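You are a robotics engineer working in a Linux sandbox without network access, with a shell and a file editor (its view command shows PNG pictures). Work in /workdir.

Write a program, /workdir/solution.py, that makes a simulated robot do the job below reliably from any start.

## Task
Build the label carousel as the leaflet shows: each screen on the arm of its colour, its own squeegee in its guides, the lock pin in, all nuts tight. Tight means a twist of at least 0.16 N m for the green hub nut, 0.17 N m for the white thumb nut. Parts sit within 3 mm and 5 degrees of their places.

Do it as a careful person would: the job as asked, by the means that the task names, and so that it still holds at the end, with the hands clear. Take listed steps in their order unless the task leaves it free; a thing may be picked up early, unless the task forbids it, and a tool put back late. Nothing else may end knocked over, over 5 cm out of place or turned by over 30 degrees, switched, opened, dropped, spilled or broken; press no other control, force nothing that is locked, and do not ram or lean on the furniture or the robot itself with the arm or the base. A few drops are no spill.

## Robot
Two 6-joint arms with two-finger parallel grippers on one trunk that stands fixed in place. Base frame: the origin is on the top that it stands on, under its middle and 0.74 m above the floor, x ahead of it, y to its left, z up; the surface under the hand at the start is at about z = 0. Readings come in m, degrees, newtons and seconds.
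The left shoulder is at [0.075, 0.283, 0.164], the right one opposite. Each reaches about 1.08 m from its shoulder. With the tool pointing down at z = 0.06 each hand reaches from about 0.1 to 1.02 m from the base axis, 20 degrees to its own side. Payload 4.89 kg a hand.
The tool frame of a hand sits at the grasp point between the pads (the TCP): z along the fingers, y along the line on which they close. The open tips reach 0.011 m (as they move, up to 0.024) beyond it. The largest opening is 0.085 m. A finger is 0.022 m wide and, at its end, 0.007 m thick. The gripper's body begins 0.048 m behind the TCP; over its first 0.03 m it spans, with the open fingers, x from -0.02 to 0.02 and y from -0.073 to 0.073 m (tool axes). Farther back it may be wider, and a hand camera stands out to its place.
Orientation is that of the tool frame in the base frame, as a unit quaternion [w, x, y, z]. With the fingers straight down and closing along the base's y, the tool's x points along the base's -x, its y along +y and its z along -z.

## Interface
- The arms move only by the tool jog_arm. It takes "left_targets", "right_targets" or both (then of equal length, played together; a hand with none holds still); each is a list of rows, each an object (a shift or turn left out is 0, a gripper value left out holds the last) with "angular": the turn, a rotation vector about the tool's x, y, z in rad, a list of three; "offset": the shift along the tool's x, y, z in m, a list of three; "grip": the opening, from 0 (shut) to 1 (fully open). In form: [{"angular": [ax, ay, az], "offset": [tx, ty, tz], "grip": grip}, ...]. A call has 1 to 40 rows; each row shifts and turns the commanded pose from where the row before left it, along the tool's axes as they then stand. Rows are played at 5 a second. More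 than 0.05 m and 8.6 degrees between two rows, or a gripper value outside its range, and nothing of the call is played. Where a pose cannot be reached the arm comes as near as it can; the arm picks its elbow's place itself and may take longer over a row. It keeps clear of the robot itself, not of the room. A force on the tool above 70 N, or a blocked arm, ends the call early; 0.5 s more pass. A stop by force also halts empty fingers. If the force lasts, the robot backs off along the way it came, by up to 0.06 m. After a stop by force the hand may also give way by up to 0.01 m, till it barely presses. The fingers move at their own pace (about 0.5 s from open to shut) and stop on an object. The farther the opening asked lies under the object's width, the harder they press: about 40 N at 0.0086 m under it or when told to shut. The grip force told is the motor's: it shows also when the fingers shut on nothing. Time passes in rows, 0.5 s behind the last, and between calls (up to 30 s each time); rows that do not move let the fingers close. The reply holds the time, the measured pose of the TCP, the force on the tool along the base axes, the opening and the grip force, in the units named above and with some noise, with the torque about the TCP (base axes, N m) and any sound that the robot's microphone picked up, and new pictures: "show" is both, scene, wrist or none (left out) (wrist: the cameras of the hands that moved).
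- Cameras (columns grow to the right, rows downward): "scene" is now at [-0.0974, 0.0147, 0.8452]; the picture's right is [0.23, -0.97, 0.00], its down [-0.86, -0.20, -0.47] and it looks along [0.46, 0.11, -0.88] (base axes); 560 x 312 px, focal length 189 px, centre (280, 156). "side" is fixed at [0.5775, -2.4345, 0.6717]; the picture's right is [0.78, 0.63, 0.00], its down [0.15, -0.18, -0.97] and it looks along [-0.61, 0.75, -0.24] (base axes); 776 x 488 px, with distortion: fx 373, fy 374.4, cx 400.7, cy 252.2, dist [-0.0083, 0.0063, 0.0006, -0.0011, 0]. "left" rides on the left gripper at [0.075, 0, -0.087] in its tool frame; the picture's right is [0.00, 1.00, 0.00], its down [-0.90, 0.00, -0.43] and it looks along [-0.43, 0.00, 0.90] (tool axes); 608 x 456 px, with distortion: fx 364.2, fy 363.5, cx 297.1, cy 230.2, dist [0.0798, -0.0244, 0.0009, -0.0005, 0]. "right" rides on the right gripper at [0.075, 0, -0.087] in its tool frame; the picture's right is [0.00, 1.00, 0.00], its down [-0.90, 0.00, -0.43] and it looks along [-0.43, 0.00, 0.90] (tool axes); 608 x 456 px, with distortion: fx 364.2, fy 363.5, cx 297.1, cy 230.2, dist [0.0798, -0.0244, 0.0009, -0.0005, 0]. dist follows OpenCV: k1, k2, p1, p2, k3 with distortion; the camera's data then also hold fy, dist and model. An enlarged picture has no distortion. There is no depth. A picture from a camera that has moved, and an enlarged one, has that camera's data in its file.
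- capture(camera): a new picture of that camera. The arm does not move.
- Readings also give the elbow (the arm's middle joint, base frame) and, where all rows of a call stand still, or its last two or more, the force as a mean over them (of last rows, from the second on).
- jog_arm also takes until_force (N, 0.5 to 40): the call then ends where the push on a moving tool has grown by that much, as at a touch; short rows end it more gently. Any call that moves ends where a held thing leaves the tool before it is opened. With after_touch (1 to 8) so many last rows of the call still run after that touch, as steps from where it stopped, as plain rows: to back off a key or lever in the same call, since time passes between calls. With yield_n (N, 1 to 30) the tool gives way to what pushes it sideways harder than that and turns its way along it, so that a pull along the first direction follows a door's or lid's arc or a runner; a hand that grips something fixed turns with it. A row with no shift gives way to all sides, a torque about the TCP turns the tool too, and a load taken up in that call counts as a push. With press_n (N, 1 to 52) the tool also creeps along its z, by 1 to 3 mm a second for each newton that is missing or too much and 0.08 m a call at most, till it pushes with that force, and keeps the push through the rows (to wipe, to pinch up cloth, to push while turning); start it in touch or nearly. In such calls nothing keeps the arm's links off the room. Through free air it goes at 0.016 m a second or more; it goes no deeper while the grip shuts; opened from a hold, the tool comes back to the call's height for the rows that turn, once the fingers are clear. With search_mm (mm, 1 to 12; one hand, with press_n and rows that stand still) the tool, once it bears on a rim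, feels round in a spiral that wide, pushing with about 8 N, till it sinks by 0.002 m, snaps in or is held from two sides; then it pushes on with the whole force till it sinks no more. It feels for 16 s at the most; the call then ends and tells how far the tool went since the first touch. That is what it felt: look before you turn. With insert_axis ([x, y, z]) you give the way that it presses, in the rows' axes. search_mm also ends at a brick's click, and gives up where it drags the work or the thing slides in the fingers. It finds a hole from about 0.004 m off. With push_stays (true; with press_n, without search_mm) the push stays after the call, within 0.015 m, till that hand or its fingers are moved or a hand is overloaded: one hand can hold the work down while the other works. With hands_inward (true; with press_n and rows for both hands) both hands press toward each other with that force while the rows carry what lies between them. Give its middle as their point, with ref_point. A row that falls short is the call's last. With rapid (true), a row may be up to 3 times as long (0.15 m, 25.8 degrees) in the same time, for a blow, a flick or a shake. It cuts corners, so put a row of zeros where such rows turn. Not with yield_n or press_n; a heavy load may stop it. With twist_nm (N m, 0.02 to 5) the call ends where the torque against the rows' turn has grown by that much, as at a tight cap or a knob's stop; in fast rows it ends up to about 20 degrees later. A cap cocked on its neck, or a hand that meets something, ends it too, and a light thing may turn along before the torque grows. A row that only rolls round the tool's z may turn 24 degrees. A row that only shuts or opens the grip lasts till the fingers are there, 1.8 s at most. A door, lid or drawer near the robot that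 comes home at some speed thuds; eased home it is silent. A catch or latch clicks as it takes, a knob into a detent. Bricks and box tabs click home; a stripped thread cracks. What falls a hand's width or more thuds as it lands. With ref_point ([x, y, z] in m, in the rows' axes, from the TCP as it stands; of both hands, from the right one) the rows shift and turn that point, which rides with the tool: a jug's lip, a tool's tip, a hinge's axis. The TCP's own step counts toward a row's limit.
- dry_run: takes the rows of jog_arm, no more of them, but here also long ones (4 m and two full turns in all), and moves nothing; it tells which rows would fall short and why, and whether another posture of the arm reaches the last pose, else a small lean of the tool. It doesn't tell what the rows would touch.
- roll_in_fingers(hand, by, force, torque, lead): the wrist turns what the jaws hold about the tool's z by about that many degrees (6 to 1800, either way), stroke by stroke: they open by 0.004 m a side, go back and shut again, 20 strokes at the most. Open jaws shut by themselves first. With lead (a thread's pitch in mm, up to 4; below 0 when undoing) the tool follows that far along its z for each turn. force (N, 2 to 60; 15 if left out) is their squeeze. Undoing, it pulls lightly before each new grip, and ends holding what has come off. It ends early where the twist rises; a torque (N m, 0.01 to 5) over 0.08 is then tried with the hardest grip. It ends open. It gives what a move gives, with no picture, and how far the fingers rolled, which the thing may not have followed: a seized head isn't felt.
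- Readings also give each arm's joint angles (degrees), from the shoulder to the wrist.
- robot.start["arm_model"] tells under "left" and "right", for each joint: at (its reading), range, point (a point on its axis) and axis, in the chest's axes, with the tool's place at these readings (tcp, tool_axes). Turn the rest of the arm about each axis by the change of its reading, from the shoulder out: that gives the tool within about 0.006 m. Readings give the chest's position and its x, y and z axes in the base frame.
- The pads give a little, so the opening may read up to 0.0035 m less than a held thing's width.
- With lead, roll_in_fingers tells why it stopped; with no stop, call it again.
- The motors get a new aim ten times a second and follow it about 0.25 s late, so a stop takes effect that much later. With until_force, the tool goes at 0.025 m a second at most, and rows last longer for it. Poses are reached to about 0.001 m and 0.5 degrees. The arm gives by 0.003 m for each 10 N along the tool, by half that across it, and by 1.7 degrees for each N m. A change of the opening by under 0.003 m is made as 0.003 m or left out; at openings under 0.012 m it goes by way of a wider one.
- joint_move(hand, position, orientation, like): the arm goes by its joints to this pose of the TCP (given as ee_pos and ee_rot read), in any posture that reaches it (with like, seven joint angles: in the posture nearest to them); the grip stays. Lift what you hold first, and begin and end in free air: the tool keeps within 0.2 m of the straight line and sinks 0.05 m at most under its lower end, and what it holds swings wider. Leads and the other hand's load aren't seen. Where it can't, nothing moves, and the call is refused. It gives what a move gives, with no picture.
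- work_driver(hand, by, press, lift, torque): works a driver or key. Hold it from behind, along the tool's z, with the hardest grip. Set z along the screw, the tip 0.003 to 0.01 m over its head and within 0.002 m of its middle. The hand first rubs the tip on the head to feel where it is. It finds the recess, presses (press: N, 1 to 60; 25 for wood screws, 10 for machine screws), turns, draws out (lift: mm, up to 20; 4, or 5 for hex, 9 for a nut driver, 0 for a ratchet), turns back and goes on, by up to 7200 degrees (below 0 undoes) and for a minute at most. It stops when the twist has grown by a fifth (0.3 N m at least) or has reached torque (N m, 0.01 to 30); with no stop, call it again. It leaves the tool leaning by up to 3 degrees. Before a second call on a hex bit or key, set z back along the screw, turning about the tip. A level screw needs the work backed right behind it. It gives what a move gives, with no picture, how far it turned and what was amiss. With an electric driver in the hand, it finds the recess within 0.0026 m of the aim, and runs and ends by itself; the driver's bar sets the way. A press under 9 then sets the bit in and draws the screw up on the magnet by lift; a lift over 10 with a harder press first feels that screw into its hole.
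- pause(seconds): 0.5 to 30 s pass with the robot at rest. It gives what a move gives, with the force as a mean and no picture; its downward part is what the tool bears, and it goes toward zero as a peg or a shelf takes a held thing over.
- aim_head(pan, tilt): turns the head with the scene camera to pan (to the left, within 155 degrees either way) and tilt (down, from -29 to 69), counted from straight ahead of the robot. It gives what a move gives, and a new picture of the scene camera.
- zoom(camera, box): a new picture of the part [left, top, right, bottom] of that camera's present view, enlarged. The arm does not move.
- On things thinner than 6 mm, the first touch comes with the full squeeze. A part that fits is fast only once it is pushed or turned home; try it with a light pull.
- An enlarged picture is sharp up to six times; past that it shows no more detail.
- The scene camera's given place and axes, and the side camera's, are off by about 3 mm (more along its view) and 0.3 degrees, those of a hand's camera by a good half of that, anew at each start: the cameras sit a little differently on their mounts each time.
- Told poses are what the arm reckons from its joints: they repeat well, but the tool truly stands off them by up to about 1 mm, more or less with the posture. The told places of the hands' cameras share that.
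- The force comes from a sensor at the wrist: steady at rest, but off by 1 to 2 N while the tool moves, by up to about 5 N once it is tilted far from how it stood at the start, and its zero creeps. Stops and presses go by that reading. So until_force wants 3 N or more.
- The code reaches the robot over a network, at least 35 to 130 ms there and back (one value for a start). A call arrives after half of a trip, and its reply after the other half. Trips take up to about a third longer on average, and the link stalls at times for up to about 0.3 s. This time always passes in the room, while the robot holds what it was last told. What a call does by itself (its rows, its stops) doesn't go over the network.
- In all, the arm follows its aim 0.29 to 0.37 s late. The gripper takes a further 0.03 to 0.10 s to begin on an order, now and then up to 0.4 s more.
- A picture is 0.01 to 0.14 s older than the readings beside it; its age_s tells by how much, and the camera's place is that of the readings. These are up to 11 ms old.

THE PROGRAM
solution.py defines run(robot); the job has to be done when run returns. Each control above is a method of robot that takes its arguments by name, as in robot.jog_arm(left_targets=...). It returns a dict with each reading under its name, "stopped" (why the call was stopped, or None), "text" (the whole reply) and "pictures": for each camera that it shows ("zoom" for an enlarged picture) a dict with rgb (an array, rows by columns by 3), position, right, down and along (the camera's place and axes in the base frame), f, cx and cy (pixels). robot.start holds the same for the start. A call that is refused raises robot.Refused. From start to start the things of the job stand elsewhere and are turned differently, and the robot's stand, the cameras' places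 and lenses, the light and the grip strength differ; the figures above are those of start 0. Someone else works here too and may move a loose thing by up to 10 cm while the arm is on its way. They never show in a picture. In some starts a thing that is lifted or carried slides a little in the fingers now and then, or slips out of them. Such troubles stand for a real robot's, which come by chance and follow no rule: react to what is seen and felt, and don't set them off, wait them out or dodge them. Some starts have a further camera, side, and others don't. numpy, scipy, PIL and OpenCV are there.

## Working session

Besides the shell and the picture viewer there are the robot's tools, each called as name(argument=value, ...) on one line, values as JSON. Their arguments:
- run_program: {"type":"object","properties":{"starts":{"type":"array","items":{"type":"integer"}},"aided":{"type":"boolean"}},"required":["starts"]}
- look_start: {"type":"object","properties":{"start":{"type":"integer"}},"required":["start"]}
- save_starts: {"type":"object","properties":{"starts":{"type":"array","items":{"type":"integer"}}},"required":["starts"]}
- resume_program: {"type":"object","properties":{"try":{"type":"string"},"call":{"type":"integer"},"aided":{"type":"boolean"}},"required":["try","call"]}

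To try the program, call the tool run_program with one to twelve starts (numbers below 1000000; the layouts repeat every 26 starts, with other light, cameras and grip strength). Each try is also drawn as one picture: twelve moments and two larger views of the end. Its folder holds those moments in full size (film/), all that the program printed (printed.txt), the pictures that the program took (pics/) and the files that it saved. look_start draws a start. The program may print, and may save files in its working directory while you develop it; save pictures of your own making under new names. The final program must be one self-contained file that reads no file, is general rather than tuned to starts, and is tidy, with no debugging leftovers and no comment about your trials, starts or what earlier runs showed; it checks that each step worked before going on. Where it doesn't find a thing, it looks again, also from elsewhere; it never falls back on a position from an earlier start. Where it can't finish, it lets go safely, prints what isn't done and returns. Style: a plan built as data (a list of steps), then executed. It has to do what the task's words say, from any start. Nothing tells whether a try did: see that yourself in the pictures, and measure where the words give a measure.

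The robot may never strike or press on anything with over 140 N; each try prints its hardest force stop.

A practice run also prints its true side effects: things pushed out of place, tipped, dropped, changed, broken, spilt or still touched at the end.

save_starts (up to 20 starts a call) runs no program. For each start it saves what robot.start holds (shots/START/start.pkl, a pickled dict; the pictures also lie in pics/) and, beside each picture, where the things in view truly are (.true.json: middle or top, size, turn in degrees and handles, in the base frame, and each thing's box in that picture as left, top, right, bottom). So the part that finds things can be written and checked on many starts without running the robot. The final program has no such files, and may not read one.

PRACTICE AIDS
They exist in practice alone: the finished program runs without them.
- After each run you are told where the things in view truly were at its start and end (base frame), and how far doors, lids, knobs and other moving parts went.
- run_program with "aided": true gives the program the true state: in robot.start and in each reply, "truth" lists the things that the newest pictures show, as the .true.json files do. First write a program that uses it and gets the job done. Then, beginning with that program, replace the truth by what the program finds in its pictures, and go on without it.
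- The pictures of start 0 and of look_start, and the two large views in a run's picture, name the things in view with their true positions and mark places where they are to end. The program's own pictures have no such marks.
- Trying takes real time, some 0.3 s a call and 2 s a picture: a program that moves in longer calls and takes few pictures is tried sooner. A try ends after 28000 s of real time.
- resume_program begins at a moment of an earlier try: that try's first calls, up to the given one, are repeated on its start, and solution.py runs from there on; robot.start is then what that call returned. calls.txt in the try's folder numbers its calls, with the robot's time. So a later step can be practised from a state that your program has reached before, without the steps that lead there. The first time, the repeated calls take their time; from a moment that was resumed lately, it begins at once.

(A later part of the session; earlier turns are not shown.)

```bash
cd /workdir && cat src/30_vision.py src/35_find.py src/40_hands.py
```

```text
# ---------------------------------------------------------------- measuring by edges

class View:
    """A picture without distortion and the pose of the camera that took it."""

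    def __init__(self, picture, mount=np.eye(4)):
        self.rgb, self.f = picture["rgb"], picture["f"]
        self.centre = np.array([picture["cx"], picture["cy"]], float)
        self.size = np.array(self.rgb.shape[1::-1])
        self.told = shift(*picture["position"])
        axes = np.c_[picture["right"], picture["down"], picture["along"]]
        self.told[:3, :3] = Rotation.from_matrix(axes).as_matrix()
        self.pose = self.told @ mount
        self.tone = cv2.GaussianBlur(np.sqrt(self.rgb.astype(np.float32) / 255 + 0.02), (0, 0), 0.8)
        self.blockers = []

    @property
    def eye(self):
        return self.pose[:3, 3]

    def project(self, points):
        """Pixels and depths of points."""
        local = apply(inverse(self.pose), points)
        depth = np.maximum(local[..., 2], 1e-3)
        return local[..., :2] / depth[..., None] * self.f + self.centre, depth

    def sample(self, image, pixels):
        pixels = pixels.astype(np.float32)
        return cv2.remap(image, pixels[..., 0], pixels[..., 1], cv2.INTER_LINEAR,
                         borderMode=cv2.BORDER_REPLICATE)

    def sees(self, points, others=(), border=4):
        """Which points are in the picture and hidden by none of the (shape, pose) others."""
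        pixels, _ = self.project(points)
        seen = ((pixels > border) & (pixels < self.size - 1 - border)).all(-1)
        for shape, pose in (*self.blockers, *others):
            if seen.any():
                back = inverse(pose)
                seen[seen] = ~shape.hides(apply(back, self.eye), apply(back, points[seen]))
        return seen


Matches = namedtuple("Matches", "points normals gaps weights trust whole pixel")


def match_edges(view, shape, pose, reach, others=()):
    """Look across each visible edge of the shape, up to reach, for the edge in the picture.

    Each match says how far (gaps) a model point is from the found edge, along a normal.
    """
    rows = shape.edges(apply(inverse(pose), view.eye))
    points, tangents = apply(pose, rows[:, :3]), rows[:, 3:6] @ pose[:3, :3].T
    rays = unit(points - view.eye)
    normals = np.cross(rays, tangents)
    keep = (norm(normals) > 0.25) & view.sees(points, others)
    if keep.sum() < 8:
        return None
    points, normals, rays = points[keep], unit(normals[keep]), rays[keep]
    pixel = float(np.median(view.project(points)[1])) / view.f
    step = max(0.5 * pixel, reach / 25)
    count = int(np.ceil(max(reach, 2 * pixel) / step))
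    across = np.arange(-count - 2, count + 3) * step
    along = np.cross(normals, rays) * max(pixel, 0.25 * MM)
    profile = sum(view.sample(view.tone, view.project(
        (points + k * along)[:, None] + across[:, None] * normals[:, None])[0]) for k in (-1, 0, 1)) / 3
    slope = norm(profile[:, 2:] - profile[:, :-2]) * pixel / (2 * step)
    left, middle, right = slope[:, :-2], slope[:, 1:-1], slope[:, 2:]
    places = across[2:-2]
    merit = np.where((middle >= left) & (middle > right), np.sqrt(middle), 0)
    best = (merit * np.exp(-(places / (count * step)) ** 2)).argmax(1)
    left, middle, right, merit = (a[np.arange(len(best)), best] for a in (left, middle, right, merit))
    bend = np.minimum(left - 2 * middle + right, -1e-9)
    gaps = places[best] + step * np.clip(0.5 * (left - right) / bend, -0.5, 0.5)
    weights = np.clip((merit ** 2 - 0.004) / 0.016, 0, 1)
    return Matches(points, normals, gaps, weights, rows[keep, 6], rows[:, 6].sum(), pixel)


def inliers(matches, width):
    """Robust weights: one for a match that fits, zero beyond the width."""
    width = max(width, 1.5 * matches.pixel)
    return matches.weights * np.clip(1 - (matches.gaps / width) ** 2, 0, 1) ** 2


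def leverage(matches, frame):
    """How the gaps close under a small twist of the given frame."""
    arms = np.cross(matches.points - frame[:3, 3], matches.normals)
    return np.c_[matches.normals @ frame[:3, :3], arms @ frame[:3, :3]]


# How much of a shape's edges the pictures confirm: of those in sight (score), in all (count), of its outline (share).
Fit = namedtuple("Fit", "pose score count share")
STANDING = np.array([10 * MM, 10 * MM, 0.3 * MM, 0.15 * DEG, 0.15 * DEG, 15 * DEG])  # how far a pose may be off


def narrowing(reach):
    """Search widths for the rounds of a fit."""
    return np.geomspace(reach, 0.5 * MM, 8)


def add_evidence(normal, matches, jacobian, reach):
    """Add a picture's matches to the normal equations, kept as one wide matrix."""
    weights = inliers(matches, 1.5 * reach) * matches.trust / max(0.7 * MM, 2 * matches.pixel) ** 2
    normal += (jacobian * weights[:, None]).T @ np.c_[jacobian, matches.gaps]


def agreement(views, shape, pose, others=()):
    found = [m for m in (match_edges(view, shape, pose, MM, others) for view in views) if m]
    if not found:
        return Fit(pose, 0.0, 0.0, 0.0)
    count = sum(inliers(m, max(0.8 * MM, 2 * m.pixel)) @ m.trust for m in found)
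    return Fit(pose, count / sum(m.trust.sum() for m in found), count, count / sum(m.whole for m in found))


def fit(views, shape, pose, reach, spread=STANDING, frame=None, others=()):
    """Move a shape until its edges meet those in the pictures; it may twist by about spread in the frame."""
    frame = shift(*apply(pose, shape.middle)) if frame is None else frame
    within, moved = inverse(frame) @ pose, np.zeros(6)
    for width in narrowing(reach):
        normal = np.c_[np.diag(spread ** -2), -moved * spread ** -2]
        for view in views:
            matches = match_edges(view, shape, frame @ twist(moved) @ within, width, others)
            if matches:
                add_evidence(normal, matches, leverage(matches, frame @ twist(moved)), width)
        moved += np.linalg.solve(normal[:, :6], normal[:, 6])
    return agreement(views, shape, frame @ twist(moved) @ within, others)


def best_fit(views, shape, pose, spread=STANDING, frame=None, others=()):
    """Fit a shape from its supposed pose and, while the match is poor, from poses round that."""
    frame = shift(*apply(pose, shape.middle)) if frame is None else frame
    best = fit(views, shape, pose, 2.5 * MM, spread, frame, others)
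    steps = np.r_[[4 * MM] * 3, [min(3.5 * MM / shape.radius, 12 * DEG)] * 3]
    for times, axis in itertools.product((1, -1, 2, -2, 3, -3), range(6)):
        if best.score > 0.8:
            break
        if abs(times) * steps[axis] < 2.5 * spread[axis]:
            start = frame @ twist(np.eye(6)[axis] * times * steps) @ inverse(frame) @ pose
            found = fit(views, shape, start, 2.5 * MM, spread, frame, others)
            if found.score > best.score + 0.02 and found.count > best.count:
                best = found
    return best


def calibrate(views, shape, pose):
    """From views of one standing thing, find how the camera truly sits on its mount."""
    alone = [best_fit([view], shape, pose, np.r_[STANDING[:2], 3 * MM, STANDING[3:]]) for view in views]
    rows = [np.c_[-view.told[:3, :3], np.eye(3, 2), (found.pose - pose)[:3, 3]] * found.score ** 4
            for view, found in zip(views, alone)]
    rows = np.vstack([*rows, 0.05 * np.eye(5, 6)])
    guess = np.linalg.lstsq(rows[:, :5], rows[:, 5], rcond=None)[0]  # the shifts of the camera and of the thing
    pose = shift(*guess[3:]) @ pose
    spread, moved = np.r_[[2 * MM] * 3, [0.25 * DEG] * 3, STANDING], np.r_[guess[:3], np.zeros(9)]
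    for width in np.repeat(narrowing(3 * MM), 2):
        normal = np.c_[np.diag(spread ** -2), -moved * spread ** -2]
        frame = pose @ twist(moved[6:])
        for view in views:
            view.pose = view.told @ twist(moved[:6])
            matches = match_edges(view, shape, frame, width)
            if matches:
                add_evidence(normal, matches, np.c_[-leverage(matches, view.pose), leverage(matches, frame)], width)
        moved += np.linalg.solve(normal[:, :12], normal[:, 12])
    return twist(moved[:6]), agreement(views, shape, pose @ twist(moved[6:]))


# ---------------------------------------------------------------- finding things

# For each colour: log(red / green), log(blue / green) and log(brightness), then how far each may be off.
PALETTE = {"white": (0.02, -0.1, 5.2, 0.15, 0.18, 0.5), "metal": (0.02, -0.16, 4.6, 0.15, 0.2, 0.6),
           "slate": (-0.03, -0.04, 4.3, 0.15, 0.22, 0.6), "black": (0.03, -0.1, 3.65, 0.17, 0.22, 0.5),
           "yellow": (0.19, -1.3, 4.55, 0.16, 0.7, 0.5), "red": (0.95, -0.2, 4.1, 0.4, 0.25, 0.5),
           "blue": (-0.37, 0.42, 4.25, 0.25, 0.27, 0.5), "green": (-0.55, -0.5, 4.1, 0.3, 0.3, 0.5),
           "orange": (0.53, -0.8, 4.3, 0.2, 0.5, 0.5), "wood": (0.2, -0.42, 4.7, 0.15, 0.22, 0.5),
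           "brass": (0.22, -0.95, 4.3, 0.2, 0.65, 1.0), "dark": (0.2, -0.5, 3.2, 0.6, 0.9, 1.1)}


def tints(samples):
    """The colour of picture samples (..., samples, 3) in the terms of the palette."""
    red, green, blue = np.moveaxis(np.log(np.median(samples, -2) + 8.0), -1, 0)
    return np.stack([red - green, blue - green, (red + green + blue) / 3], -1)


def colour_error(view, shape, pose, others=(), unseen=np.inf):
    """How unlike the shape's colours the picture is, whatever the light; up to 1 is a match."""
    seen = {}
    for colour, points in shape.paint.items():
        points = apply(pose, points)
        points = points[view.sees(points, others)]
        if len(points) > 3:
            seen[colour] = tints(view.sample(view.rgb, view.project(points[None])[0])[0])
    if shape.solids[0].colour not in seen:
        return unseen
    expected = np.array([PALETTE[colour] for colour in seen])
    errors = np.array(list(seen.values())) - expected[:, :3]
    errors[:, 2] -= np.average(errors[:, 2], weights=expected[:, 5] ** -2)
    return float(np.abs(errors / expected[:, 3:]).max())


def hue_errors(view, shape, poses):
    """How unlike the shape's first colour the picture is, for each of many poses."""
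    colour = shape.solids[0].colour
    points, expected = shape.paint[colour], np.array(PALETTE[colour])
    points = points[::len(points) // 15 + 1] @ poses[:, :3, :3].transpose(0, 2, 1) + poses[:, None, :3, 3]
    return np.abs((tints(view.sample(view.rgb, view.project(points)[0])) - expected[:3]) / expected[3:])[:, :2].max(1)


def edge_field(view, corner, size, cell, level):
    """The picture laid on a level plane, as edge directions (doubled angles) of about unit strength."""
    plane = np.array([[cell, 0, corner[0]], [0, cell, corner[1]], [0, 0, level], [0, 0, 1]])
    lens = np.array([[view.f, 0, view.centre[0]], [0, view.f, view.centre[1]], [0, 0, 1]])
    warp = lens @ (inverse(view.pose) @ plane)[:3]
    pixel = (view.eye[2] - level) / view.f
    tone = cv2.GaussianBlur(view.tone, (0, 0), max(0.3, 0.5 * cell / pixel))
    laid = cv2.warpPerspective(tone, warp, size, flags=cv2.INTER_LINEAR | cv2.WARP_INVERSE_MAP,
                               borderValue=(np.nan,) * 3)
    slope = np.nan_to_num(cv2.Sobel(laid, -1, 1, 0, scale=1 / 8) + 1j * cv2.Sobel(laid, -1, 0, 1, scale=1 / 8))
    return ((slope ** 2).sum(-1) / ((np.abs(slope) ** 2).sum(-1) + 0.02 ** 2)).astype(np.complex64)


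def candidates(view, shape, rest, low, high, count):
    """The poses between low and high in which the resting shape's outline and colour show best."""
    rows = shape.edges(apply(inverse(rest.pose), 50 * UP))
    points, tangents = apply(rest.pose, rows[:, :3]), rows[:, 3:6] @ rest.pose[:3, :3].T
    keep = np.abs(points[:, 2] - rest.level) < 7.5 * MM
    middle = complex(*apply(rest.pose, shape.middle)[:2])
    places = points[keep, :2] @ [1, 1j] - middle
    normals = -(tangents[keep, :2] @ [1, 1j]) ** 2 * np.sqrt(rows[keep, 6])
    extent = np.abs(places).max()
    cell = np.clip(extent / 16, 0.9 * MM, 2.6 * MM)
    corner = low - extent
    size = [fft.next_fast_len(int(length / cell) + 2) for length in high - low + 2 * extent]
    spectrum = fft.fft2(edge_field(view, corner, size, cell, rest.level))
    turns = int(2 * np.pi * extent / (1.7 * cell) / rest.symmetry) if rest.symmetry else 1
    peaks = []
    for yaw in np.arange(turns) * 2 * np.pi / turns / max(rest.symmetry, 1):
        turned = places * np.exp(1j * yaw) / cell
        template = np.zeros(size[::-1], np.complex64)
        np.add.at(template, (np.rint(turned.imag).astype(int), np.rint(turned.real).astype(int)),
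                  normals * np.exp(2j * yaw) / np.abs(normals).sum())
        scores = np.ascontiguousarray(fft.ifft2(spectrum * fft.fft2(template).conj()).real)
        ys, xs = np.nonzero((scores > 0.2) & (scores == cv2.dilate(scores, np.ones((7, 7)))))
        peaks += [(scores[y, x], complex(*corner) + complex(x, y) * cell, yaw) for y, x in zip(ys, xs)]
    peaks = sorted((peak for peak in peaks if low[0] <= peak[1].real <= high[0] and low[1] <= peak[1].imag <= high[1]),
                   key=lambda peak: -peak[0])[:3000]
    if not peaks:
        return []
    centred = shift(-middle.real, -middle.imag) @ rest.pose
    poses = np.array([flat(place.real, place.imag, yaw) @ centred for _, place, yaw in peaks])
    best = []
    for i in np.argsort(0.15 * np.maximum(hue_errors(view, shape, poses), 0.8) - [peak[0] for peak in peaks]):
        if len(best) < count and all(abs(peaks[i][1] - peaks[k][1]) > 0.5 * extent
                                     or abs(wrap(peaks[i][2] - peaks[k][2])) > 40 * DEG for k in best):
            best.append(i)
    return poses[best]


# ---------------------------------------------------------------- driving an arm

STRIDE, SWING = 0.04, 7.5 * DEG  # the most that the tool moves and turns in a row


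def line(start, goal, stride=STRIDE):
    """Poses, a row apart, on the straight way from start to goal."""
    way, rotation = goal[:3, 3] - start[:3, 3], untwist(inverse(start) @ goal)[3:]
    count = int(max(norm(way) / stride, norm(rotation) / (SWING * min(1.0, stride / (10 * MM))))) + 1
    return [shift(*t * way) @ start @ twist(np.r_[0, 0, 0, t * rotation]) for t in np.arange(1, count + 1) / count]


class Arm:
    """One arm with its hand and its camera."""

    def __init__(self, robot, side):
        self.robot, self.side = robot, side
        self.chain = Chain(robot.start["arm_model"][side], robot.start["chest position"])
        self.blank = View(robot.start["pictures"][side])
        self.mount = None  # the camera's true pose in its told one, once that is measured
        self.load, self.load_pose = None, None  # the part in the hand, and its pose in the tool's frame
        self.grasp, self.offers = None, 0  # how the load was taken; how often it may still be brought to its seat
        self._read(robot.start)

    def _read(self, reply):
        w, x, y, z = reply[f"{self.side}_ee_rot"]
        self.pose = shift(*reply[f"{self.side}_ee_pos"])
        self.pose[:3, :3] = Rotation.from_quat([x, y, z, w]).as_matrix()
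        self.joints = np.delete(reply[f"{self.side}_joint angles"], 2) * DEG
        self.opening = min(reply[f"{self.side}_opening"], FULL_OPENING)
        self.force, self.moment = (np.array(reply[f"{self.side}_{name}"]) for name in ("ft_force", "moment"))
        return reply

    def jog(self, rows, **options):
        """Play rows; tell why they were stopped, if they were."""
        for first in range(0, len(rows), 40):
            reply = self._read(self.robot.jog_arm(**{f"{self.side}_targets": rows[first:first + 40]}, **options))
            if reply["stopped"]:
                return reply["stopped"]
        return None

    def rows(self, poses):
        steps = [untwist(inverse(a) @ b).tolist() for a, b in zip([self.pose, *poses], poses)]
        return [{"offset": step[:3], "angular": step[3:]} for step in steps]

    def follow(self, poses, **options):
        """Move through poses and come to rest."""
        return self.jog(self.rows(poses) + [{}, {}], **options)

    def accepts(self, poses):
        """Ask the robot whether it can follow poses, and remember where it cannot."""
        poses = poses[::-(len(poses) // 40 + 1)][::-1]
        try:
            text = self.robot.dry_run(**{f"{self.side}_targets": self.rows(poses)})["text"]
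        except self.robot.Refused:  # too long a way to be asked about
            return True
        short = re.search(r"fall short: row (\d+(, \d+)*)", text)
        if short:
            self.chain.refused += [*self.chain.solve([poses[int(row) - 1] for row in short[1].split(", ")[:6]])]
        return not short

    def reach(self, poses, **options):
        """Follow poses through free air, and make sure of having arrived."""
        stopped = self.follow(poses, **options)
        if not stopped and 3 * MM < norm(self.pose[:3, 3] - poses[-1][:3, 3]) < 20 * MM:  # it had been bearing a load
            stopped = self.follow(line(self.pose, poses[-1]))
        miss = untwist(inverse(self.pose) @ poses[-1])
        if stopped or norm(miss[:3]) > 6 * MM or norm(miss[3:]) > 3 * DEG:
            self.chain.refused += [] if stopped else [*self.chain.solve(poses[-1])]
            raise Trouble(f"the {self.side} arm did not get where it was sent ({stopped or 'out of reach'})")

    def glide(self, goal, stride=STRIDE):
        self.reach(line(self.pose, goal, stride))

    def settle(self, goal, stride=15 * MM):
        """Glide to a pose and make up for what is left over."""
        self.glide(goal, stride)
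        if norm(self.pose[:3, 3] - goal[:3, 3]) > 0.45 * MM:
            self.glide(goal)

    def feel(self, goal, stride, force):
        """Go toward a pose until something pushes back; tell whether it did."""
        if not self.accepts(line(self.pose, goal, 3 * stride)):
            self.offers = 0
            raise Trouble(f"the {self.side} arm would meet the robot")
        return self.follow(line(self.pose, goal, stride), until_force=force) is not None

    def press(self, force, rows, **options):
        """Push straight down for so many rows."""
        self.jog([{}] * rows, press_n=force, insert_axis=(-UP @ self.pose[:3, :3]).tolist(), **options)

    def grip(self, opening):
        self.jog([{"grip": float(np.clip(opening / FULL_OPENING, 0, 1))}])

    def rest(self, seconds=0.5):
        self._read(self.robot.pause(seconds=seconds))

    def spin(self, angle, pitch=0.0, **options):
        """Turn the hand about its axis, along a thread of the given pitch."""
        count = int(abs(angle) / (23 * DEG)) + 1
        row = {"angular": [0, 0, angle / count], "offset": [0, 0, pitch * angle / count / (2 * np.pi)]}
        return self.jog([row] * count + [{}], **options)

    def roll(self, angle, **options):
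        return self._read(self.robot.roll_in_fingers(hand=self.side, by=angle, **options))

    def sweep(self, postures):
        """Tool poses, a row apart, along straight moves of the joints; they pause at each corner."""
        poses = []
        for a, b in zip(postures, postures[1:]):
            tools = self.chain.forward(np.linspace(a, b, 400))[1]
            changes = np.diff(tools[:, :3], axis=0)
            shifts, turns = norm(changes[..., 3]), norm(norm(changes[..., :3]))
            progress = np.cumsum(np.maximum(shifts / STRIDE, turns / np.sqrt(2) / SWING))
            marks = np.linspace(0, progress[-1], int(progress[-1]) + 2)[1:-1]
            poses += [*tools[np.searchsorted(progress, marks)], tools[-1], tools[-1]]
        return poses

    def foresee(self, pose):
        """A view without a picture, as the camera would have it with the tool at this pose."""
        view = copy(self.blank)
        view.pose, view.blockers = pose @ CAMERA, [(finger_shape(self.opening), pose)]
        if self.load:
            view.blockers.append((self.load.shape, pose @ self.load_pose))
        return view

    def look(self, points=None):
        """A picture from the hand's camera: all of it, or enlarged round the given points."""
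        size = self.blank.size
        low, high = np.zeros(2), size
        if points is not None:
            pixels = self.foresee(self.pose).project(points)[0]
            low, high = np.clip(pixels.min(0) - 12, 0, size), np.clip(pixels.max(0) + 12, 0, size)
            span = size * max(((high - low) / size).max(), 1 / 5)
            low = np.clip((low + high - span) / 2, 0, size - span)
            high = low + span
        reply = self.robot.zoom(camera=self.side, box=[int(edge) for edge in (*low, *high)])
        view = View(reply["pictures"]["zoom"], np.eye(4) if self.mount is None else self.mount)
        view.blockers = [(finger_shape(self.opening), self.pose)]
        return view
```

```bash
cd /workdir && cat src/50_scene.py
```

```text
# ---------------------------------------------------------------- the work place: moving in it, searching it

BERTH = 10 * MM
LEANING = np.array([10 * MM, 10 * MM, MM, 0.2 * DEG, 0.2 * DEG, 1.5 * DEG])  # how far the leaflet's page may be off


@dataclass(eq=False)
class Part:
    name: str
    pose: np.ndarray
    step: tuple = None  # the step that has put it on the carousel

    @property
    def shape(self):
        return KINDS[self.name].shape

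    @property
    def rest(self):
        return max(KINDS[self.name].rests, key=lambda rest: rest.pose[2, :3] @ self.pose[2, :3])

    @property
    def middle(self):
        return apply(self.pose, self.shape.middle)

    @property
    def outline(self):
        return apply(self.pose, self.shape.surround)


def aimed(point, distance, heading, lean):
    """The tool's pose in which its camera looks at a point."""
    tool = flat(0, 0, heading) @ POINTING_DOWN @ turn("y", lean)
    return shift(*point - apply(tool @ CAMERA, distance * UP)) @ tool


def around(point, radius):
    """The corners of a flat box round a point."""
    return point + radius * np.array(list(itertools.product((-1, 1), (-1, 1), (-0.3, 0.3))))


def distances(things, points):
    """How far each point is from the nearest of some (shape, pose) things."""
    return np.min([shape.distance(apply(inverse(pose), points)) for shape, pose in things], axis=0)


def overlap(one, another):
    """Whether two parts would be in each other."""
    return any((distances([(a.shape, a.pose)], apply(b.pose, b.shape.centres)) < 2 * MM).any()
               for a, b in ((one, another), (another, one)))


def convincing(view, shape, found, others=(), expected=False):
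    """Whether a fit shows that the thing is really there; where it is expected, more of it may be hidden."""
    score, share = (0.68, 0.45) if shape.radius < 0.06 else (0.55, 0.3)  # chance agrees sooner with a small outline
    error = colour_error(view, shape, found.pose, others, 0.0 if expected else np.inf)
    return found.score > score and found.count > 25 and (expected or found.share > share) and error < 1.7


def page_contrast(view, pose):
    """How much lighter the picture is inside the page's near side than outside it."""
    inside, outside = (apply(pose, [[(x, PAGE.low[1] + y, 0) for x in np.arange(0.01, 0.12, 0.005) for y in offsets]])
                       for offsets in ((0.005, 0.01, 0.015), (-0.005, -0.015, -0.025)))
    return np.subtract(*(np.median(view.sample(view.tone, view.project(strip)[0])) for strip in (inside, outside)))


class Scene:
    """What is known of the work place, and the two arms in it."""

    def __init__(self, robot, wanted):
        self.arms = [Arm(robot, "right"), Arm(robot, "left")]
        self.wanted, self.parts, self.room = wanted, [], None
        self.leaflets = [LEAFLET_STAND @ shift(-0.01, y) for y in (-0.08, 0.08)]  # until it has been seen
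        self.clutter = CLUTTER, np.eye(4)
        self.last_seen = None  # where the part that went missing last was
        self.unseen = Counter()  # the parts that the last search did not turn up
        self.failures, self.random = 0, np.random.default_rng(0)

    def whims(self, count):
        """Random costs that grow as tries at a step keep failing, so that other ways get their turn."""
        return self.random.random(count) * 0.3 * np.clip(self.failures - 1, 0, 4)

    # ---- getting about

    def surroundings(self):
        """The large things, whose places are known only roughly."""
        large = [(shape, np.eye(4)) for shape in ROBOT_FRAME]
        if self.room is not None:
            large += [(WALLS, self.room)] + [(LEAFLET, self.room @ at) for at in (*self.leaflets, OTHER_LEAFLET)]
        return large

    def fixtures(self):
        return [] if self.room is None else [(shape, self.room) for shape in FIXTURES]

    def things(self, *without):
        """The fixtures and the parts that are in no hand."""
        without += tuple(arm.load for arm in self.arms)
        return self.fixtures() + [(part.shape, part.pose) for part in self.parts if part not in without]

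    def other(self, arm):
        return self.arms[1 - self.arms.index(arm)]

    def space(self, arm, obstacles, opening=None):
        """The arm's space as things stand or, given an opening, with an empty hand and the other arm parked."""
        other = self.other(arm)
        links, tools = other.chain.forward(other.joints if opening is None else PARKING[other.side])
        ends = np.concatenate([links[0], apply(tools[0], [[[0, 0, -0.13], [0, 0, -0.04]]])])
        hand = hand_balls(arm.opening if opening is None else opening)
        if arm.load and opening is None:
            hand = np.vstack([hand, load_balls(arm.load.shape, arm.load_pose)])
        return Space(arm.chain, hand, self.surroundings() + obstacles, (ends, np.r_[LINK_RADII, 0.11]))

    @staticmethod
    def parked(arm):
        return np.abs(arm.joints - PARKING[arm.side]).max() < 5 * DEG

    def park(self, arm):
        if not self.parked(arm):
            self._travel(arm, arm.chain.forward(PARKING[arm.side])[1][0])

    def use(self, arm):
        """Get the other arm out of this one's way."""
        if self.room is not None:
            self.park(self.other(arm))

    def travel(self, arm, goal):
        self.use(arm)
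        self._travel(arm, goal)

    def spread(self, arm, opening):
        """Open or shut an empty hand, after getting it to where there is room for that."""
        self.use(arm)
        if opening > arm.opening + 3 * MM:
            near = self.space(arm, self.things() + [(TABLE, np.eye(4))])
            far = self.space(arm, self.things() + [self.clutter], opening)
            for pose in self._clear_of(arm.pose, near, far):
                arm.glide(pose)
                break
            else:
                self.park(arm)
        arm.grip(opening)

    def _travel(self, arm, goal):
        """Rise clear of things, cross to above the goal and come down to it; in tight places, creep and feel."""
        near, far = (self.space(arm, self.things() + [floor]) for floor in ((TABLE, np.eye(4)), self.clutter))
        for _ in range(6):
            poses, options = self._open_way(arm, goal, near, far), {}
            if not poses:
                poses, options = self._narrow_way(arm, goal, near), {"until_force": 15}
            if not poses:
                break
            if arm.accepts(poses):
                return arm.reach(poses, **options)
        raise Trouble(f"the {arm.side} arm finds no free way")

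    def _open_way(self, arm, goal, near, far):
        ends = zip(self._clear_of(arm.pose, near, far), self._clear_of(goal, near, far))
        for risen, above in itertools.islice(ends, 1):
            postures = Roadmap(far, BERTH).path(*arm.chain.solve([risen, above]))
            if postures:
                return line(arm.pose, risen) + [risen] + arm.sweep(postures) + line(above, goal, STRIDE / 2)
        return []

    @staticmethod
    def _narrow_way(arm, goal, near):
        ends = arm.chain.solve([arm.pose, goal])
        here, there = near.clearance(ends)
        postures = there > -MM and Roadmap(near, 0.0, min(here, there, 3 * MM) - MM).path(*ends)
        return arm.sweep(postures) if postures else []

    @staticmethod
    def _clear_of(pose, near, far):
        """Poses, straight from the given one and the nearest first, that keep a berth from everything."""
        ways = [UP, -pose[:3, 2]] + [unit(np.array([x, y, z])) for z in (2, 0.5, -0.5)
                                     for x, y in itertools.product((-1, 0, 1), repeat=2) if x or y]
        least = max(-PLENTY, min(0.0, near.clearance(near.chain.solve(pose))[0]) - 0.5 * MM)
        for distance in np.arange(0, 0.2, 0.012):
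            ends = np.array([shift(*distance * way) @ pose for way in ways])
            ends = ends[far.clearance(far.chain.solve(ends), BERTH) > 0]
            yield from ends[near.clear_lines(pose, ends, int(distance / (8 * MM)) + 1, least)]

    # ---- getting to know the room and the cameras

    def find_room(self):
        """Find the squeegee rack, which tells where the bench's walls and fixtures are."""
        arm = self.arms[0]
        for x, y, heading in ((0.45, 0.0, 0), (0.45, 0.1, -70), (0.4, -0.1, 70), (0.35, 0.05, 0), (0.5, -0.1, 0)):
            self.travel(arm, flat(x, y, heading * DEG, 0.42) @ POINTING_DOWN @ turn("y", 15 * DEG))
            view = arm.look()
            for frame in candidates(view, RACK.shape, RACK.rests[0], np.array([0.2, -0.4]), np.array([0.8, 0.5]), 8):
                found = fit([view], RACK.shape, frame, 3 * MM)
                if found.score > 0.6 and colour_error(view, RACK.shape, found.pose) < 1.3:
                    self.room = flat(*found.pose[:2, 3], yaw_of(found.pose))
                    return
        raise Trouble("the squeegee rack is not to be seen")

    def calibrate(self, arm):
        """Measure how the camera sits on the hand, by turning the hand over the rack."""
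        space, views = self.space(arm, self.things(), FULL_OPENING), []
        self.use(arm)
        for y, z, heading in ((0, 0.26, -90), (0, 0.17, 0), (0.06, 0.26, 0), (0, 0.26, 90), (0, 0.17, 180),
                              (0, 0.17, -90), (0, 0.17, 90)):
            pose = self.room @ flat(0, y, heading * DEG, z) @ POINTING_DOWN
            if len(views) < 5 and space.clearance(arm.chain.solve(pose), BERTH)[0] > 0:
                self.travel(arm, pose)
                views.append(arm.look(apply(self.room, RACK.shape.corners)))
        mount, found = calibrate(views, RACK.shape, self.room)
        if len(views) < 3 or found.score < 0.72:
            raise Trouble(f"the {arm.side} camera cannot be checked on the rack")
        arm.mount = mount
        if not self.parts:
            self.room = flat(*found.pose[:2, 3], yaw_of(found.pose))
            self.parts = [Part(f"{solid.colour} squeegee", self.room @ shift(solid.centre[0], 0, 6 * MM))
                          for solid in RACK.shape.solids]

    def overlook(self, poses, points=None):
        """Views from those of the poses that an arm can get to."""
        for pose in poses:
            for arm in sorted(self.arms, key=self.parked)[:1 if any(arm.load for arm in self.arms) else 2]:
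                if self.space(arm, self.things() + [self.clutter]).clearance(arm.chain.solve(pose), BERTH)[0] > 0:
                    self.travel(arm, pose)
                    yield arm.look(points)
                    break

    def find_leaflet(self):
        """The leaflet stands loose: measure where, by the near corner of its pale page."""
        stands = [self.room @ LEAFLET_STAND @ shift(y=y) for y in np.arange(-0.1, 0.101, 0.0125)]
        for view in self.overlook(self.room @ flat(-0.03, y, heading * DEG, 0.42) @ POINTING_DOWN @ turn("y", 15 * DEG)
                                  for y, heading in ((0.07, 0), (0.0, 0), (0.14, 0), (0.07, 60), (0.07, -60))):
            fits = [fit([view], PAGE, stand @ PAGE_SLOPE, 12 * MM, LEANING, stand) for stand in stands]
            found = max(fits, key=lambda found: found.count * page_contrast(view, found.pose))
            if found.score > 0.6 and found.count > 80 and page_contrast(view, found.pose) > 0.05:
                self.leaflets = [inverse(self.room) @ found.pose @ inverse(PAGE_SLOPE)]
                return

    # ---- finding the parts

    def missing(self):
        return self.wanted - Counter(part.name for part in self.parts)

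    def forget(self, part, why):
        """Give up what was known of a part, so that it is searched for again."""
        self.parts.remove(part)
        self.last_seen = part.middle * [1, 1, 0]
        raise Trouble(f"the {part.name} {why}")

    def bench(self, spacing, area=BENCH):
        """Points all over the bench where a part could lie."""
        x, y = (np.arange(low + spacing / 2, high, spacing) for low, high in area)
        points = apply(self.room, list(itertools.product(x, y, [8 * MM])))
        return points[distances(self.surroundings(), points) > 0]

    def lookouts(self, cells, distance):
        """Poses from which a camera overlooks the bench, each with its arm and the cells that it sees."""
        poses = np.array([aimed(point, distance, heading * DEG, lean * DEG) for point in self.bench(0.14)
                          for heading in range(-135, 181, 45) for lean in (24, 4)])
        screens = self.surroundings() + [(part.shape, part.pose) for part in self.parts if part.step]
        for arm in self.arms:
            space = self.space(arm, self.things() + [self.clutter], FULL_OPENING)
            postures = arm.chain.solve(poses)
            free = space.clearance(postures, BERTH) > 15 * MM
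            for links, pose in zip(arm.chain.forward(postures[free])[0], poses[free]):
                camera = pose @ CAMERA
                local = apply(inverse(camera), cells)
                across, down = np.abs(local[:, 0]) / local[:, 2], local[:, 1] / local[:, 2]
                seen = (across < 0.68) & (down > -0.5) & ((down < 0.06) | ((across < 0.2) & (down < 0.45)))
                for shape, at in screens:
                    seen[seen] = ~shape.hides(apply(inverse(at), camera[:3, 3]), apply(inverse(at), cells[seen]))
                sights = cells[seen] + np.linspace(0.2, 0.8, 6)[:, None, None] * (camera[:3, 3] - cells[seen])
                gaps = segment_distances(sights, np.concatenate([links[:WRIST], space.other_arm[0]])[None])
                seen[seen] = gaps.min((0, 1)) > 0.075
                yield arm, pose, seen

    def at_hand(self, step):
        return [part for part in self.parts if part.name == step.part and (not part.step or part.step is step)]

    def survey(self, distance, names):
        """Look over the bench from a distance, until the named parts are found or all of it has been seen."""
        if not self.missing().keys() & names:
            return
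        cells = self.bench(0.03)
        interest = np.ones(len(cells))
        if self.last_seen is not None:
            interest = 0.02 + np.exp(-(norm(cells - self.last_seen) / 0.12) ** 2)
        arms, poses, seen = zip(*self.lookouts(cells, distance))
        busy = np.array([not self.parked(arm) for arm in arms])
        while self.missing().keys() & names and (np.array(seen) @ interest).any():
            best = int(np.argmax(np.array(seen) @ interest / (2 - busy + self.whims(len(seen)))))
            arm, busy = arms[best], np.array([arm is arms[best] for arm in arms])
            interest[seen[best]] = 0
            try:
                self.travel(arm, poses[best])
            except Trouble:
                continue
            if arm.opening < FULL_OPENING - 5 * MM:
                arm.grip(FULL_OPENING)
            self.inspect(arm, arm.look(), apply(self.room, [[*corner, 0] for corner in zip(*BENCH)])[:, :2])

    def search(self, step):
        """Look for the missing parts, from other places each time round; the step needs its own."""
        if not self.at_hand(step) or self.missing() - self.unseen:
            for distance in (0.44, 0.3, 0.37):
                self.survey(distance, self.wanted)
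            self.unseen = self.missing()
        if not self.at_hand(step):  # it may have been taken for another of the small parts
            self.parts = [part for part in self.parts if part.step or part.shape.radius > 0.03]
            raise Trouble(f"the {step.part} is not to be seen")

    def inspect(self, arm, view, area):
        """Look for the missing parts in a picture, and enlarge what looks like one to be sure."""
        guesses, solid = [], self.surroundings() + self.fixtures()[2:]
        for name in self.missing():
            shape = KINDS[name].shape
            for rest in KINDS[name].rests:
                for pose in candidates(view, shape, rest, *area, 14):
                    guess = Part(name, pose, rest)
                    if distances(solid, guess.middle) > -10 * MM and colour_error(view, shape, guess.pose) < 2.2:
                        found = fit([view], shape, guess.pose, 3 * MM)
                        guess.pose, error = found.pose, colour_error(view, shape, found.pose)
                        if found.score > 0.45 and found.share > 0.25 and error < 1.8:
                            guesses.append((found.score - 0.2 * error, guess))
        for _, guess in sorted(guesses, key=lambda guess: -guess[0]):
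            clashes = [part for part in self.parts if overlap(guess, part)]
            if guess.name in self.missing() and all(
                    not part.step and part.shape.radius < 0.7 * guess.shape.radius for part in clashes):
                close = arm.look(guess.outline)
                others = self.things(*clashes) + [(shape, np.eye(4)) for shape in ROBOT_FRAME]
                found = best_fit([close], guess.shape, guess.pose, others=others)
                if convincing(close, guess.shape, found, others):
                    guess.pose = found.pose
                    self.parts = [part for part in self.parts if part not in clashes] + [guess]
```

```bash
cd /workdir && cat src/60_ways.py src/65_carry.py
```

```text
# ---------------------------------------------------------------- choosing how to take and set down a part

ABOVE = 0.07  # the hand comes straight down on a part from this height, and leaves the same way
GAP = 4 * MM  # between an opened finger and the part

# The tool's pose in the part's frame, the width, the dislike, and whether the hand comes along its fingers.
Grasp = namedtuple("Grasp", "tool width cost slant", defaults=(0.0, False))
Way = namedtuple("Way", "cost arm part grasp start goal")  # start and goal are poses of the part


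def turns(symmetry):
    """The turns about z that leave a thing looking the same."""
    count = symmetry or 24
    return [turn("z", 2 * np.pi * k / count) for k in range(count)]


def grasps(shape, rest):
    """The ways to put the pads on a resting part.  They close level, and the hand may lean across that."""
    for grip in rest.grips:
        width = grip.width * MM
        headings = [grip.heading, grip.heading + 180] if rest.symmetry == 1 else [grip.heading]
        for heading, lean in itertools.product(headings, sorted({*grip.leans, *(-lean for lean in grip.leans)})):
            side = 11 * MM if lean >= 0 else -11 * MM  # the lower corner of the tips
            corner = flat(grip.x * MM, grip.y * MM, heading * DEG, grip.floor * MM) @ shift(side * (1 - abs(lean) / 45))
            tool = (inverse(rest.pose) @ corner @ POINTING_DOWN @ turn("y", lean * DEG)
                    @ shift(side, 0, -tip_reach(width)))
            balls = hand_balls(width + 2 * GAP)
            if (shape.distance(apply(tool, balls[:, :3])) > balls[:, 3] + balls[:, 4]).all():
                yield Grasp(tool, width, grip.cost)


def alike(pose, rest):
    """The poses in which a resting part looks as it does in the given one."""
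    return [pose @ inverse(rest.pose) @ spin @ rest.pose for spin in turns(rest.symmetry)]


def backed(tool, distance, slant):
    """The tool drawn back from a pose: straight up or, at a slant, along its fingers."""
    return tool @ shift(z=-distance) if slant else raised(tool, distance)


def sidestep(part):
    """The level shift that brings a part out from under the rim of the robot's foot, where it cannot be lifted."""
    points = apply(part.pose, part.shape.edges(apply(inverse(part.pose), part.middle + UP))[:, :3])
    nearest = min((points[:, None, :2] - FEET).reshape(-1, 2), key=norm)
    return shift(*unit(nearest) * max(0.0, FOOT_RADIUS + 6 * MM - norm(nearest)))


def cheapest(ways):
    return min(ways, key=lambda way: way.cost, default=None)


class Planner(Scene):
    """Chooses the arm and the grasp for a part, and a place to lay it down in between."""

    def costs(self, arm, tools, opening, obstacles, slant):
        """How awkward it is to come down to each tool pose; infinite where the hand cannot."""
        costs = np.full(len(tools), np.inf)
        tops = backed(tools, ABOVE, slant)
        free = self.space(arm, obstacles + [(TABLE, np.eye(4))], opening).clear_lines(tools, tops, 4)
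        if free.any():
            postures, space = arm.chain.solve(tools[free]), self.space(arm, [], opening)
            room = np.minimum(space.clearance(postures), space.clearance(arm.chain.solve(tops[free])))
            margin = arm.chain.margin(postures)
            lean = np.arccos(np.clip(-tools[free, 2, 2], -1, 1))
            costs[free] = (np.clip(1 - room / 0.03, 0, 1) ** 2 + 0.5 * np.clip(1 - margin / (25 * DEG), 0, 1) ** 2
                           + (lean / (50 * DEG)) ** 2 + 0.03 * postures[:, 5] ** 2)
        return costs + self.whims(len(costs))

    def table(self, arm, options, poses, obstacles, slant=False):
        """Costs for each grasp (rows) of a part at each pose (columns)."""
        costs = np.full((len(options), len(poses)), np.inf)
        for width in {grasp.width for grasp in options}:
            rows = [row for row, grasp in enumerate(options) if grasp.width == width]
            tools = np.array([pose @ options[row].tool for row in rows for pose in poses])
            costs[rows] = self.costs(arm, tools, width + 2 * GAP, obstacles, slant).reshape(len(rows), -1)
        return costs

    def usable(self, options, poses, obstacles, slant=False):
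        """Each arm and grasp that works at one of the poses, with its cost and the best of those poses."""
        return [(costs.min() + grasp.cost, arm, grasp._replace(slant=slant), poses[costs.argmin()])
                for arm in self.arms for grasp, costs in zip(options, self.table(arm, options, poses, obstacles, slant))
                if np.isfinite(costs.min())]

    def takings(self, part, obstacles):
        """The ways to take a part from where it lies among obstacles; the plainest kind that there is."""
        options, poses = list(grasps(part.shape, part.rest)), alike(part.pose, part.rest)
        points, aside = load_balls(part.shape, part.pose)[:, :3], sidestep(part)
        if aside[:2, 3].any():
            obstacles = obstacles + [(shape, inverse(aside) @ pose) for shape, pose in obstacles]
            if distances(obstacles, points).min() < MM:
                return []
        rises = distances(obstacles, points + np.arange(0.03, ABOVE + 0.01, 0.01)[:, None, None] * UP).min() > MM
        usual = [grasp for grasp in options if grasp.cost < SPARE]
        leaning = [grasp for grasp in options if (part.pose @ grasp.tool)[2, 2] > -0.9]
        return (rises and (self.usable(usual, poses, obstacles) or self.usable(options, poses, obstacles))
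                or self.usable(leaning, poses, obstacles, slant=True))

    def onward(self, begun, poses, obstacles):
        """The costs (rows) of going on with each usable arm and grasp to each pose (columns)."""
        costs = np.full((len(begun), len(poses)), np.inf)
        for arm in self.arms:
            rows = [row for row, entry in enumerate(begun) if entry[1] is arm]
            costs[rows] = self.table(arm, [begun[row][2] for row in rows], poses, obstacles)
        return costs + np.array([entry[0] for entry in begun]).reshape(-1, 1)

    def direct(self, part, goals, suits):
        """The best way to take a part and bring it to one of the goals, with a grasp that suits."""
        begun = [entry for entry in self.takings(part, self.things(part)) if suits(entry[2])]
        return cheapest(Way(costs.min() + 0.2 * self.parked(arm), arm, part, grasp, start, goals[costs.argmin()])
                        for (_, arm, grasp, start), costs in zip(begun, self.onward(begun, goals, self.things(part)))
                        if np.isfinite(costs.min()))

    def spots(self, shape, rest, obstacles):
        """Places on the mat, the roomiest first, each with the poses in which a part lies free there."""
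        heights = np.array([[0, 0, 0], [0, 0, 0.03], [0, 0, 0.06]])[:, None]
        obstacles, points = obstacles + self.surroundings(), self.bench(0.04, MAT)
        room = np.minimum(distances(obstacles, points + heights).min(0), shape.radius + 0.05)
        centred = shift(*-apply(rest.pose, shape.middle) * [1, 1, 0]) @ rest.pose
        outline = load_balls(shape, centred)[:, :3]
        for x, y, _ in points[np.argsort(0.1 * norm(points[:, :2] - [0.35, 0.05]) - room)]:
            frames = [flat(x, y) @ spin for spin in turns(0 if rest.symmetry else 1)[::2]]
            poses = [frame @ centred for frame in frames
                     if distances(obstacles, apply(frame, outline) + heights).min() > 15 * MM]
            if poses:
                yield poses

    def detour(self, part, goals, suits, ghosts):
        """The best way to lay a part down clear of the ghosts, where it can be taken to one of the goals."""
        now, ways = self.things(part), []
        begun = sorted(self.takings(part, now), key=lambda entry: entry[0])[:12]
        options = [grasp for grasp in grasps(part.shape, part.rest) if suits(grasp)]
        ending = self.usable(options, goals, now)
        for count, poses in enumerate(self.spots(part.shape, part.rest, now + ghosts) if begun and ending else []):
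            spun = [same for pose in poses for same in alike(pose, part.rest)[::1 if part.rest.symmetry else 2]]
            onward = self.onward(ending, spun, now + ghosts).min(0).reshape(len(poses), -1).min(1)
            costs = self.onward(begun, spun, now) + np.repeat(onward, len(spun) // len(poses))
            row, column = np.unravel_index(costs.argmin(), costs.shape)
            if np.isfinite(costs[row, column]):
                ways.append(Way(costs[row, column], begun[row][1], part, *begun[row][2:], spun[column]))
            if len(ways) >= 5 or count >= 60:
                break
        return cheapest(ways)


# ---------------------------------------------------------------- taking parts up and laying them down

# How far a part may be from where it is thought to be, along and about x, y and z.
IN_HAND = np.array([2 * MM, 0.3 * MM, 1 * MM, 0.4 * DEG, 2 * DEG, 1 * DEG])
SLID = np.array([6 * MM, 0.5 * MM, 6 * MM, 1 * DEG, 10 * DEG, 5 * DEG])
TALL = 50 * MM  # a part that rests this high stands only in its rack


class Carrier(Planner):
    """Moves parts about the bench."""

    def outlook(self, arm, pose, part, focus):
        """A pose near the given one from which the camera sees much of a part, most of all round the focus."""
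        back = -unit(pose[:3, 0] * [1, 1, 0])
        poses = [shift(*along * back + across * pose[:3, 1] + up * UP) @ pose for along, across, up in (
            (0, 0, 0), (0.04, 0, 0.01), (0.08, 0, 0.02), (0.12, 0, 0.03), (0.04, 0.07, 0.02), (0.04, -0.07, 0.02),
            (-0.04, 0, 0.03), (0, 0.11, 0.03), (0, -0.11, 0.03))]
        free = self.space(arm, self.things()).clear_lines(pose, poses, 6)
        merits = []
        for other in poses:
            view = arm.foresee(other)
            rows = part.shape.edges(apply(inverse(part.pose), view.eye))
            points = apply(part.pose, rows[:, :3])
            near = rows[:, 6] / (1 + (norm(points - focus) / 0.04) ** 2)
            merits.append(near @ view.sees(points, self.things(part)) / (1 + norm(other[:3, 3] - pose[:3, 3]) / 0.25))
        return poses[int(np.argmax(np.where(free, merits / (1 + self.whims(len(poses))), -1)))]

    def remeasure(self, arm, part):
        """Look closely at a loose part; tell how far it is from where it was thought to be."""
        view, others, before = arm.look(part.outline), self.things(part), part.outline
        found = best_fit([view], part.shape, part.pose, others=others)
        if not convincing(view, part.shape, found, others, expected=True):
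            self.forget(part, "is not where it was")
        part.pose = found.pose
        return norm(part.outline - before).max()

    def seize(self, way):
        """Look at a part from close by, come down on it and shut the fingers."""
        arm, part, grasp = way.arm, way.part, way.grasp
        part.pose = way.start
        self.spread(arm, grasp.width + 2 * GAP)
        above = backed(part.pose @ grasp.tool, ABOVE, grasp.slant)
        self.travel(arm, self.outlook(arm, above, part, apply(part.pose @ grasp.tool, 15 * MM * UP)))
        if self.remeasure(arm, part) > 8 * MM:
            raise Trouble(f"the {part.name} has moved")
        tool = part.pose @ grasp.tool
        arm.reach(line(arm.pose, above) + line(above, backed(tool, 30 * MM, grasp.slant)))
        if arm.feel(tool, 5 * MM, 6):
            arm.glide(above)
            self.forget_near(part)
            self.forget(part, "is not free to be taken")
        arm.settle(tool)
        arm.grip(grasp.width - 10 * MM)
        arm.load, arm.load_pose, arm.grasp, arm.offers = part, inverse(arm.pose) @ part.pose, grasp, 0
        self.check_hold(arm)

    def take(self, way):
        self.seize(way)
        arm, aside = way.arm, sidestep(way.part)
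        if aside[:2, 3].any():
            arm.feel(aside @ raised(arm.pose, 2 * MM), 4 * MM, 10)
        arm.glide(backed(arm.pose, ABOVE, way.grasp.slant), 15 * MM)
        self.check_hold(arm)

    def forget_near(self, part):
        """Something is in the way: give up what was known of the part's neighbours on the bench."""
        self.parts = [other for other in self.parts if other is part or other.step or other.rest.level > TALL
                      or norm(other.middle - part.middle) > 0.2]

    def check_hold(self, arm):
        """Make sure that the fingers stand as wide as the load is."""
        if not -4 * MM < arm.opening - arm.grasp.width < 2 * MM:
            part, arm.load = arm.load, None
            part.pose = arm.pose @ arm.load_pose
            if arm.opening > arm.grasp.width:
                arm.grip(arm.opening + 2 * GAP)
            self.forget(part, "is not in the fingers")

    def measure_load(self, arm, view):
        """Correct where the load is thought to be in the hand; tell whether the picture shows that."""
        part, pads = arm.load, arm.pose @ shift(z=15 * MM)
        found = fit([view], part.shape, arm.pose @ arm.load_pose, 2.5 * MM, IN_HAND, pads)
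        if found.score < 0.85:
            wider = best_fit([view], part.shape, arm.pose @ arm.load_pose, SLID, pads)
            found = wider if wider.score > found.score + 0.08 else found
        self.note("held", found, arm, view)
        if found.score > 0.5:
            arm.load_pose = inverse(arm.pose) @ found.pose
        view.blockers.append((part.shape, arm.pose @ arm.load_pose))
        return found.score > 0.5

    def let_go(self, arm):
        arm.load.pose = arm.pose @ arm.load_pose
        arm.load = None
        arm.grip(arm.grasp.width + 2 * GAP)
        arm.glide(raised(arm.pose, ABOVE), 20 * MM)

    def lay_down(self, arm, goal):
        """Set the load on the bench."""
        part = arm.load
        self.travel(arm, raised(goal @ inverse(arm.load_pose), 45 * MM))
        self.check_hold(arm)
        self.measure_load(arm, arm.look(apply(arm.pose @ arm.load_pose, part.shape.surround)))
        tool = goal @ inverse(arm.load_pose)
        arm.settle(raised(tool, 30 * MM))
        arm.feel(raised(tool, -3 * MM), 3 * MM, 5)
        self.let_go(arm)
        part.pose = goal
        self.remeasure(arm, part)

    def set_aside(self, part, goals, suits, ghosts):
        """Move a part to where it can be taken to its goal, and stays clear of the ghosts."""
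        way = self.detour(part, goals, suits, ghosts)
        if way is None:
            self.forget(part, "cannot be reached")
        self.note("way", way)
        self.take(way)
        self.lay_down(way.arm, way.goal)

    def place_for(self, arm, poses, obstacles):
        """The pose, of those given, to which the arm can best bring its load; None if there is none."""
        costs = self.table(arm, [arm.grasp], poses, obstacles)[0]
        return poses[costs.argmin()] if np.isfinite(costs.min()) else None

    def empty_hands(self, ghosts):
        """Lay down whatever is held: on a free spot or, a part that cannot stand there, back where it was."""
        for arm in self.arms:
            if arm.load:
                self.check_hold(arm)
                part, obstacles = arm.load, self.things() + ghosts
                goals = (self.place_for(arm, [same for pose in poses for same in alike(pose, part.rest)], obstacles)
                         for poses in self.spots(part.shape, part.rest, obstacles))
                goal = part.pose if part.rest.level > TALL else next((g for g in goals if g is not None), None)
                if goal is None:
                    raise Trouble(f"there is no place to lay the {part.name} down")
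                self.lay_down(arm, goal)
```

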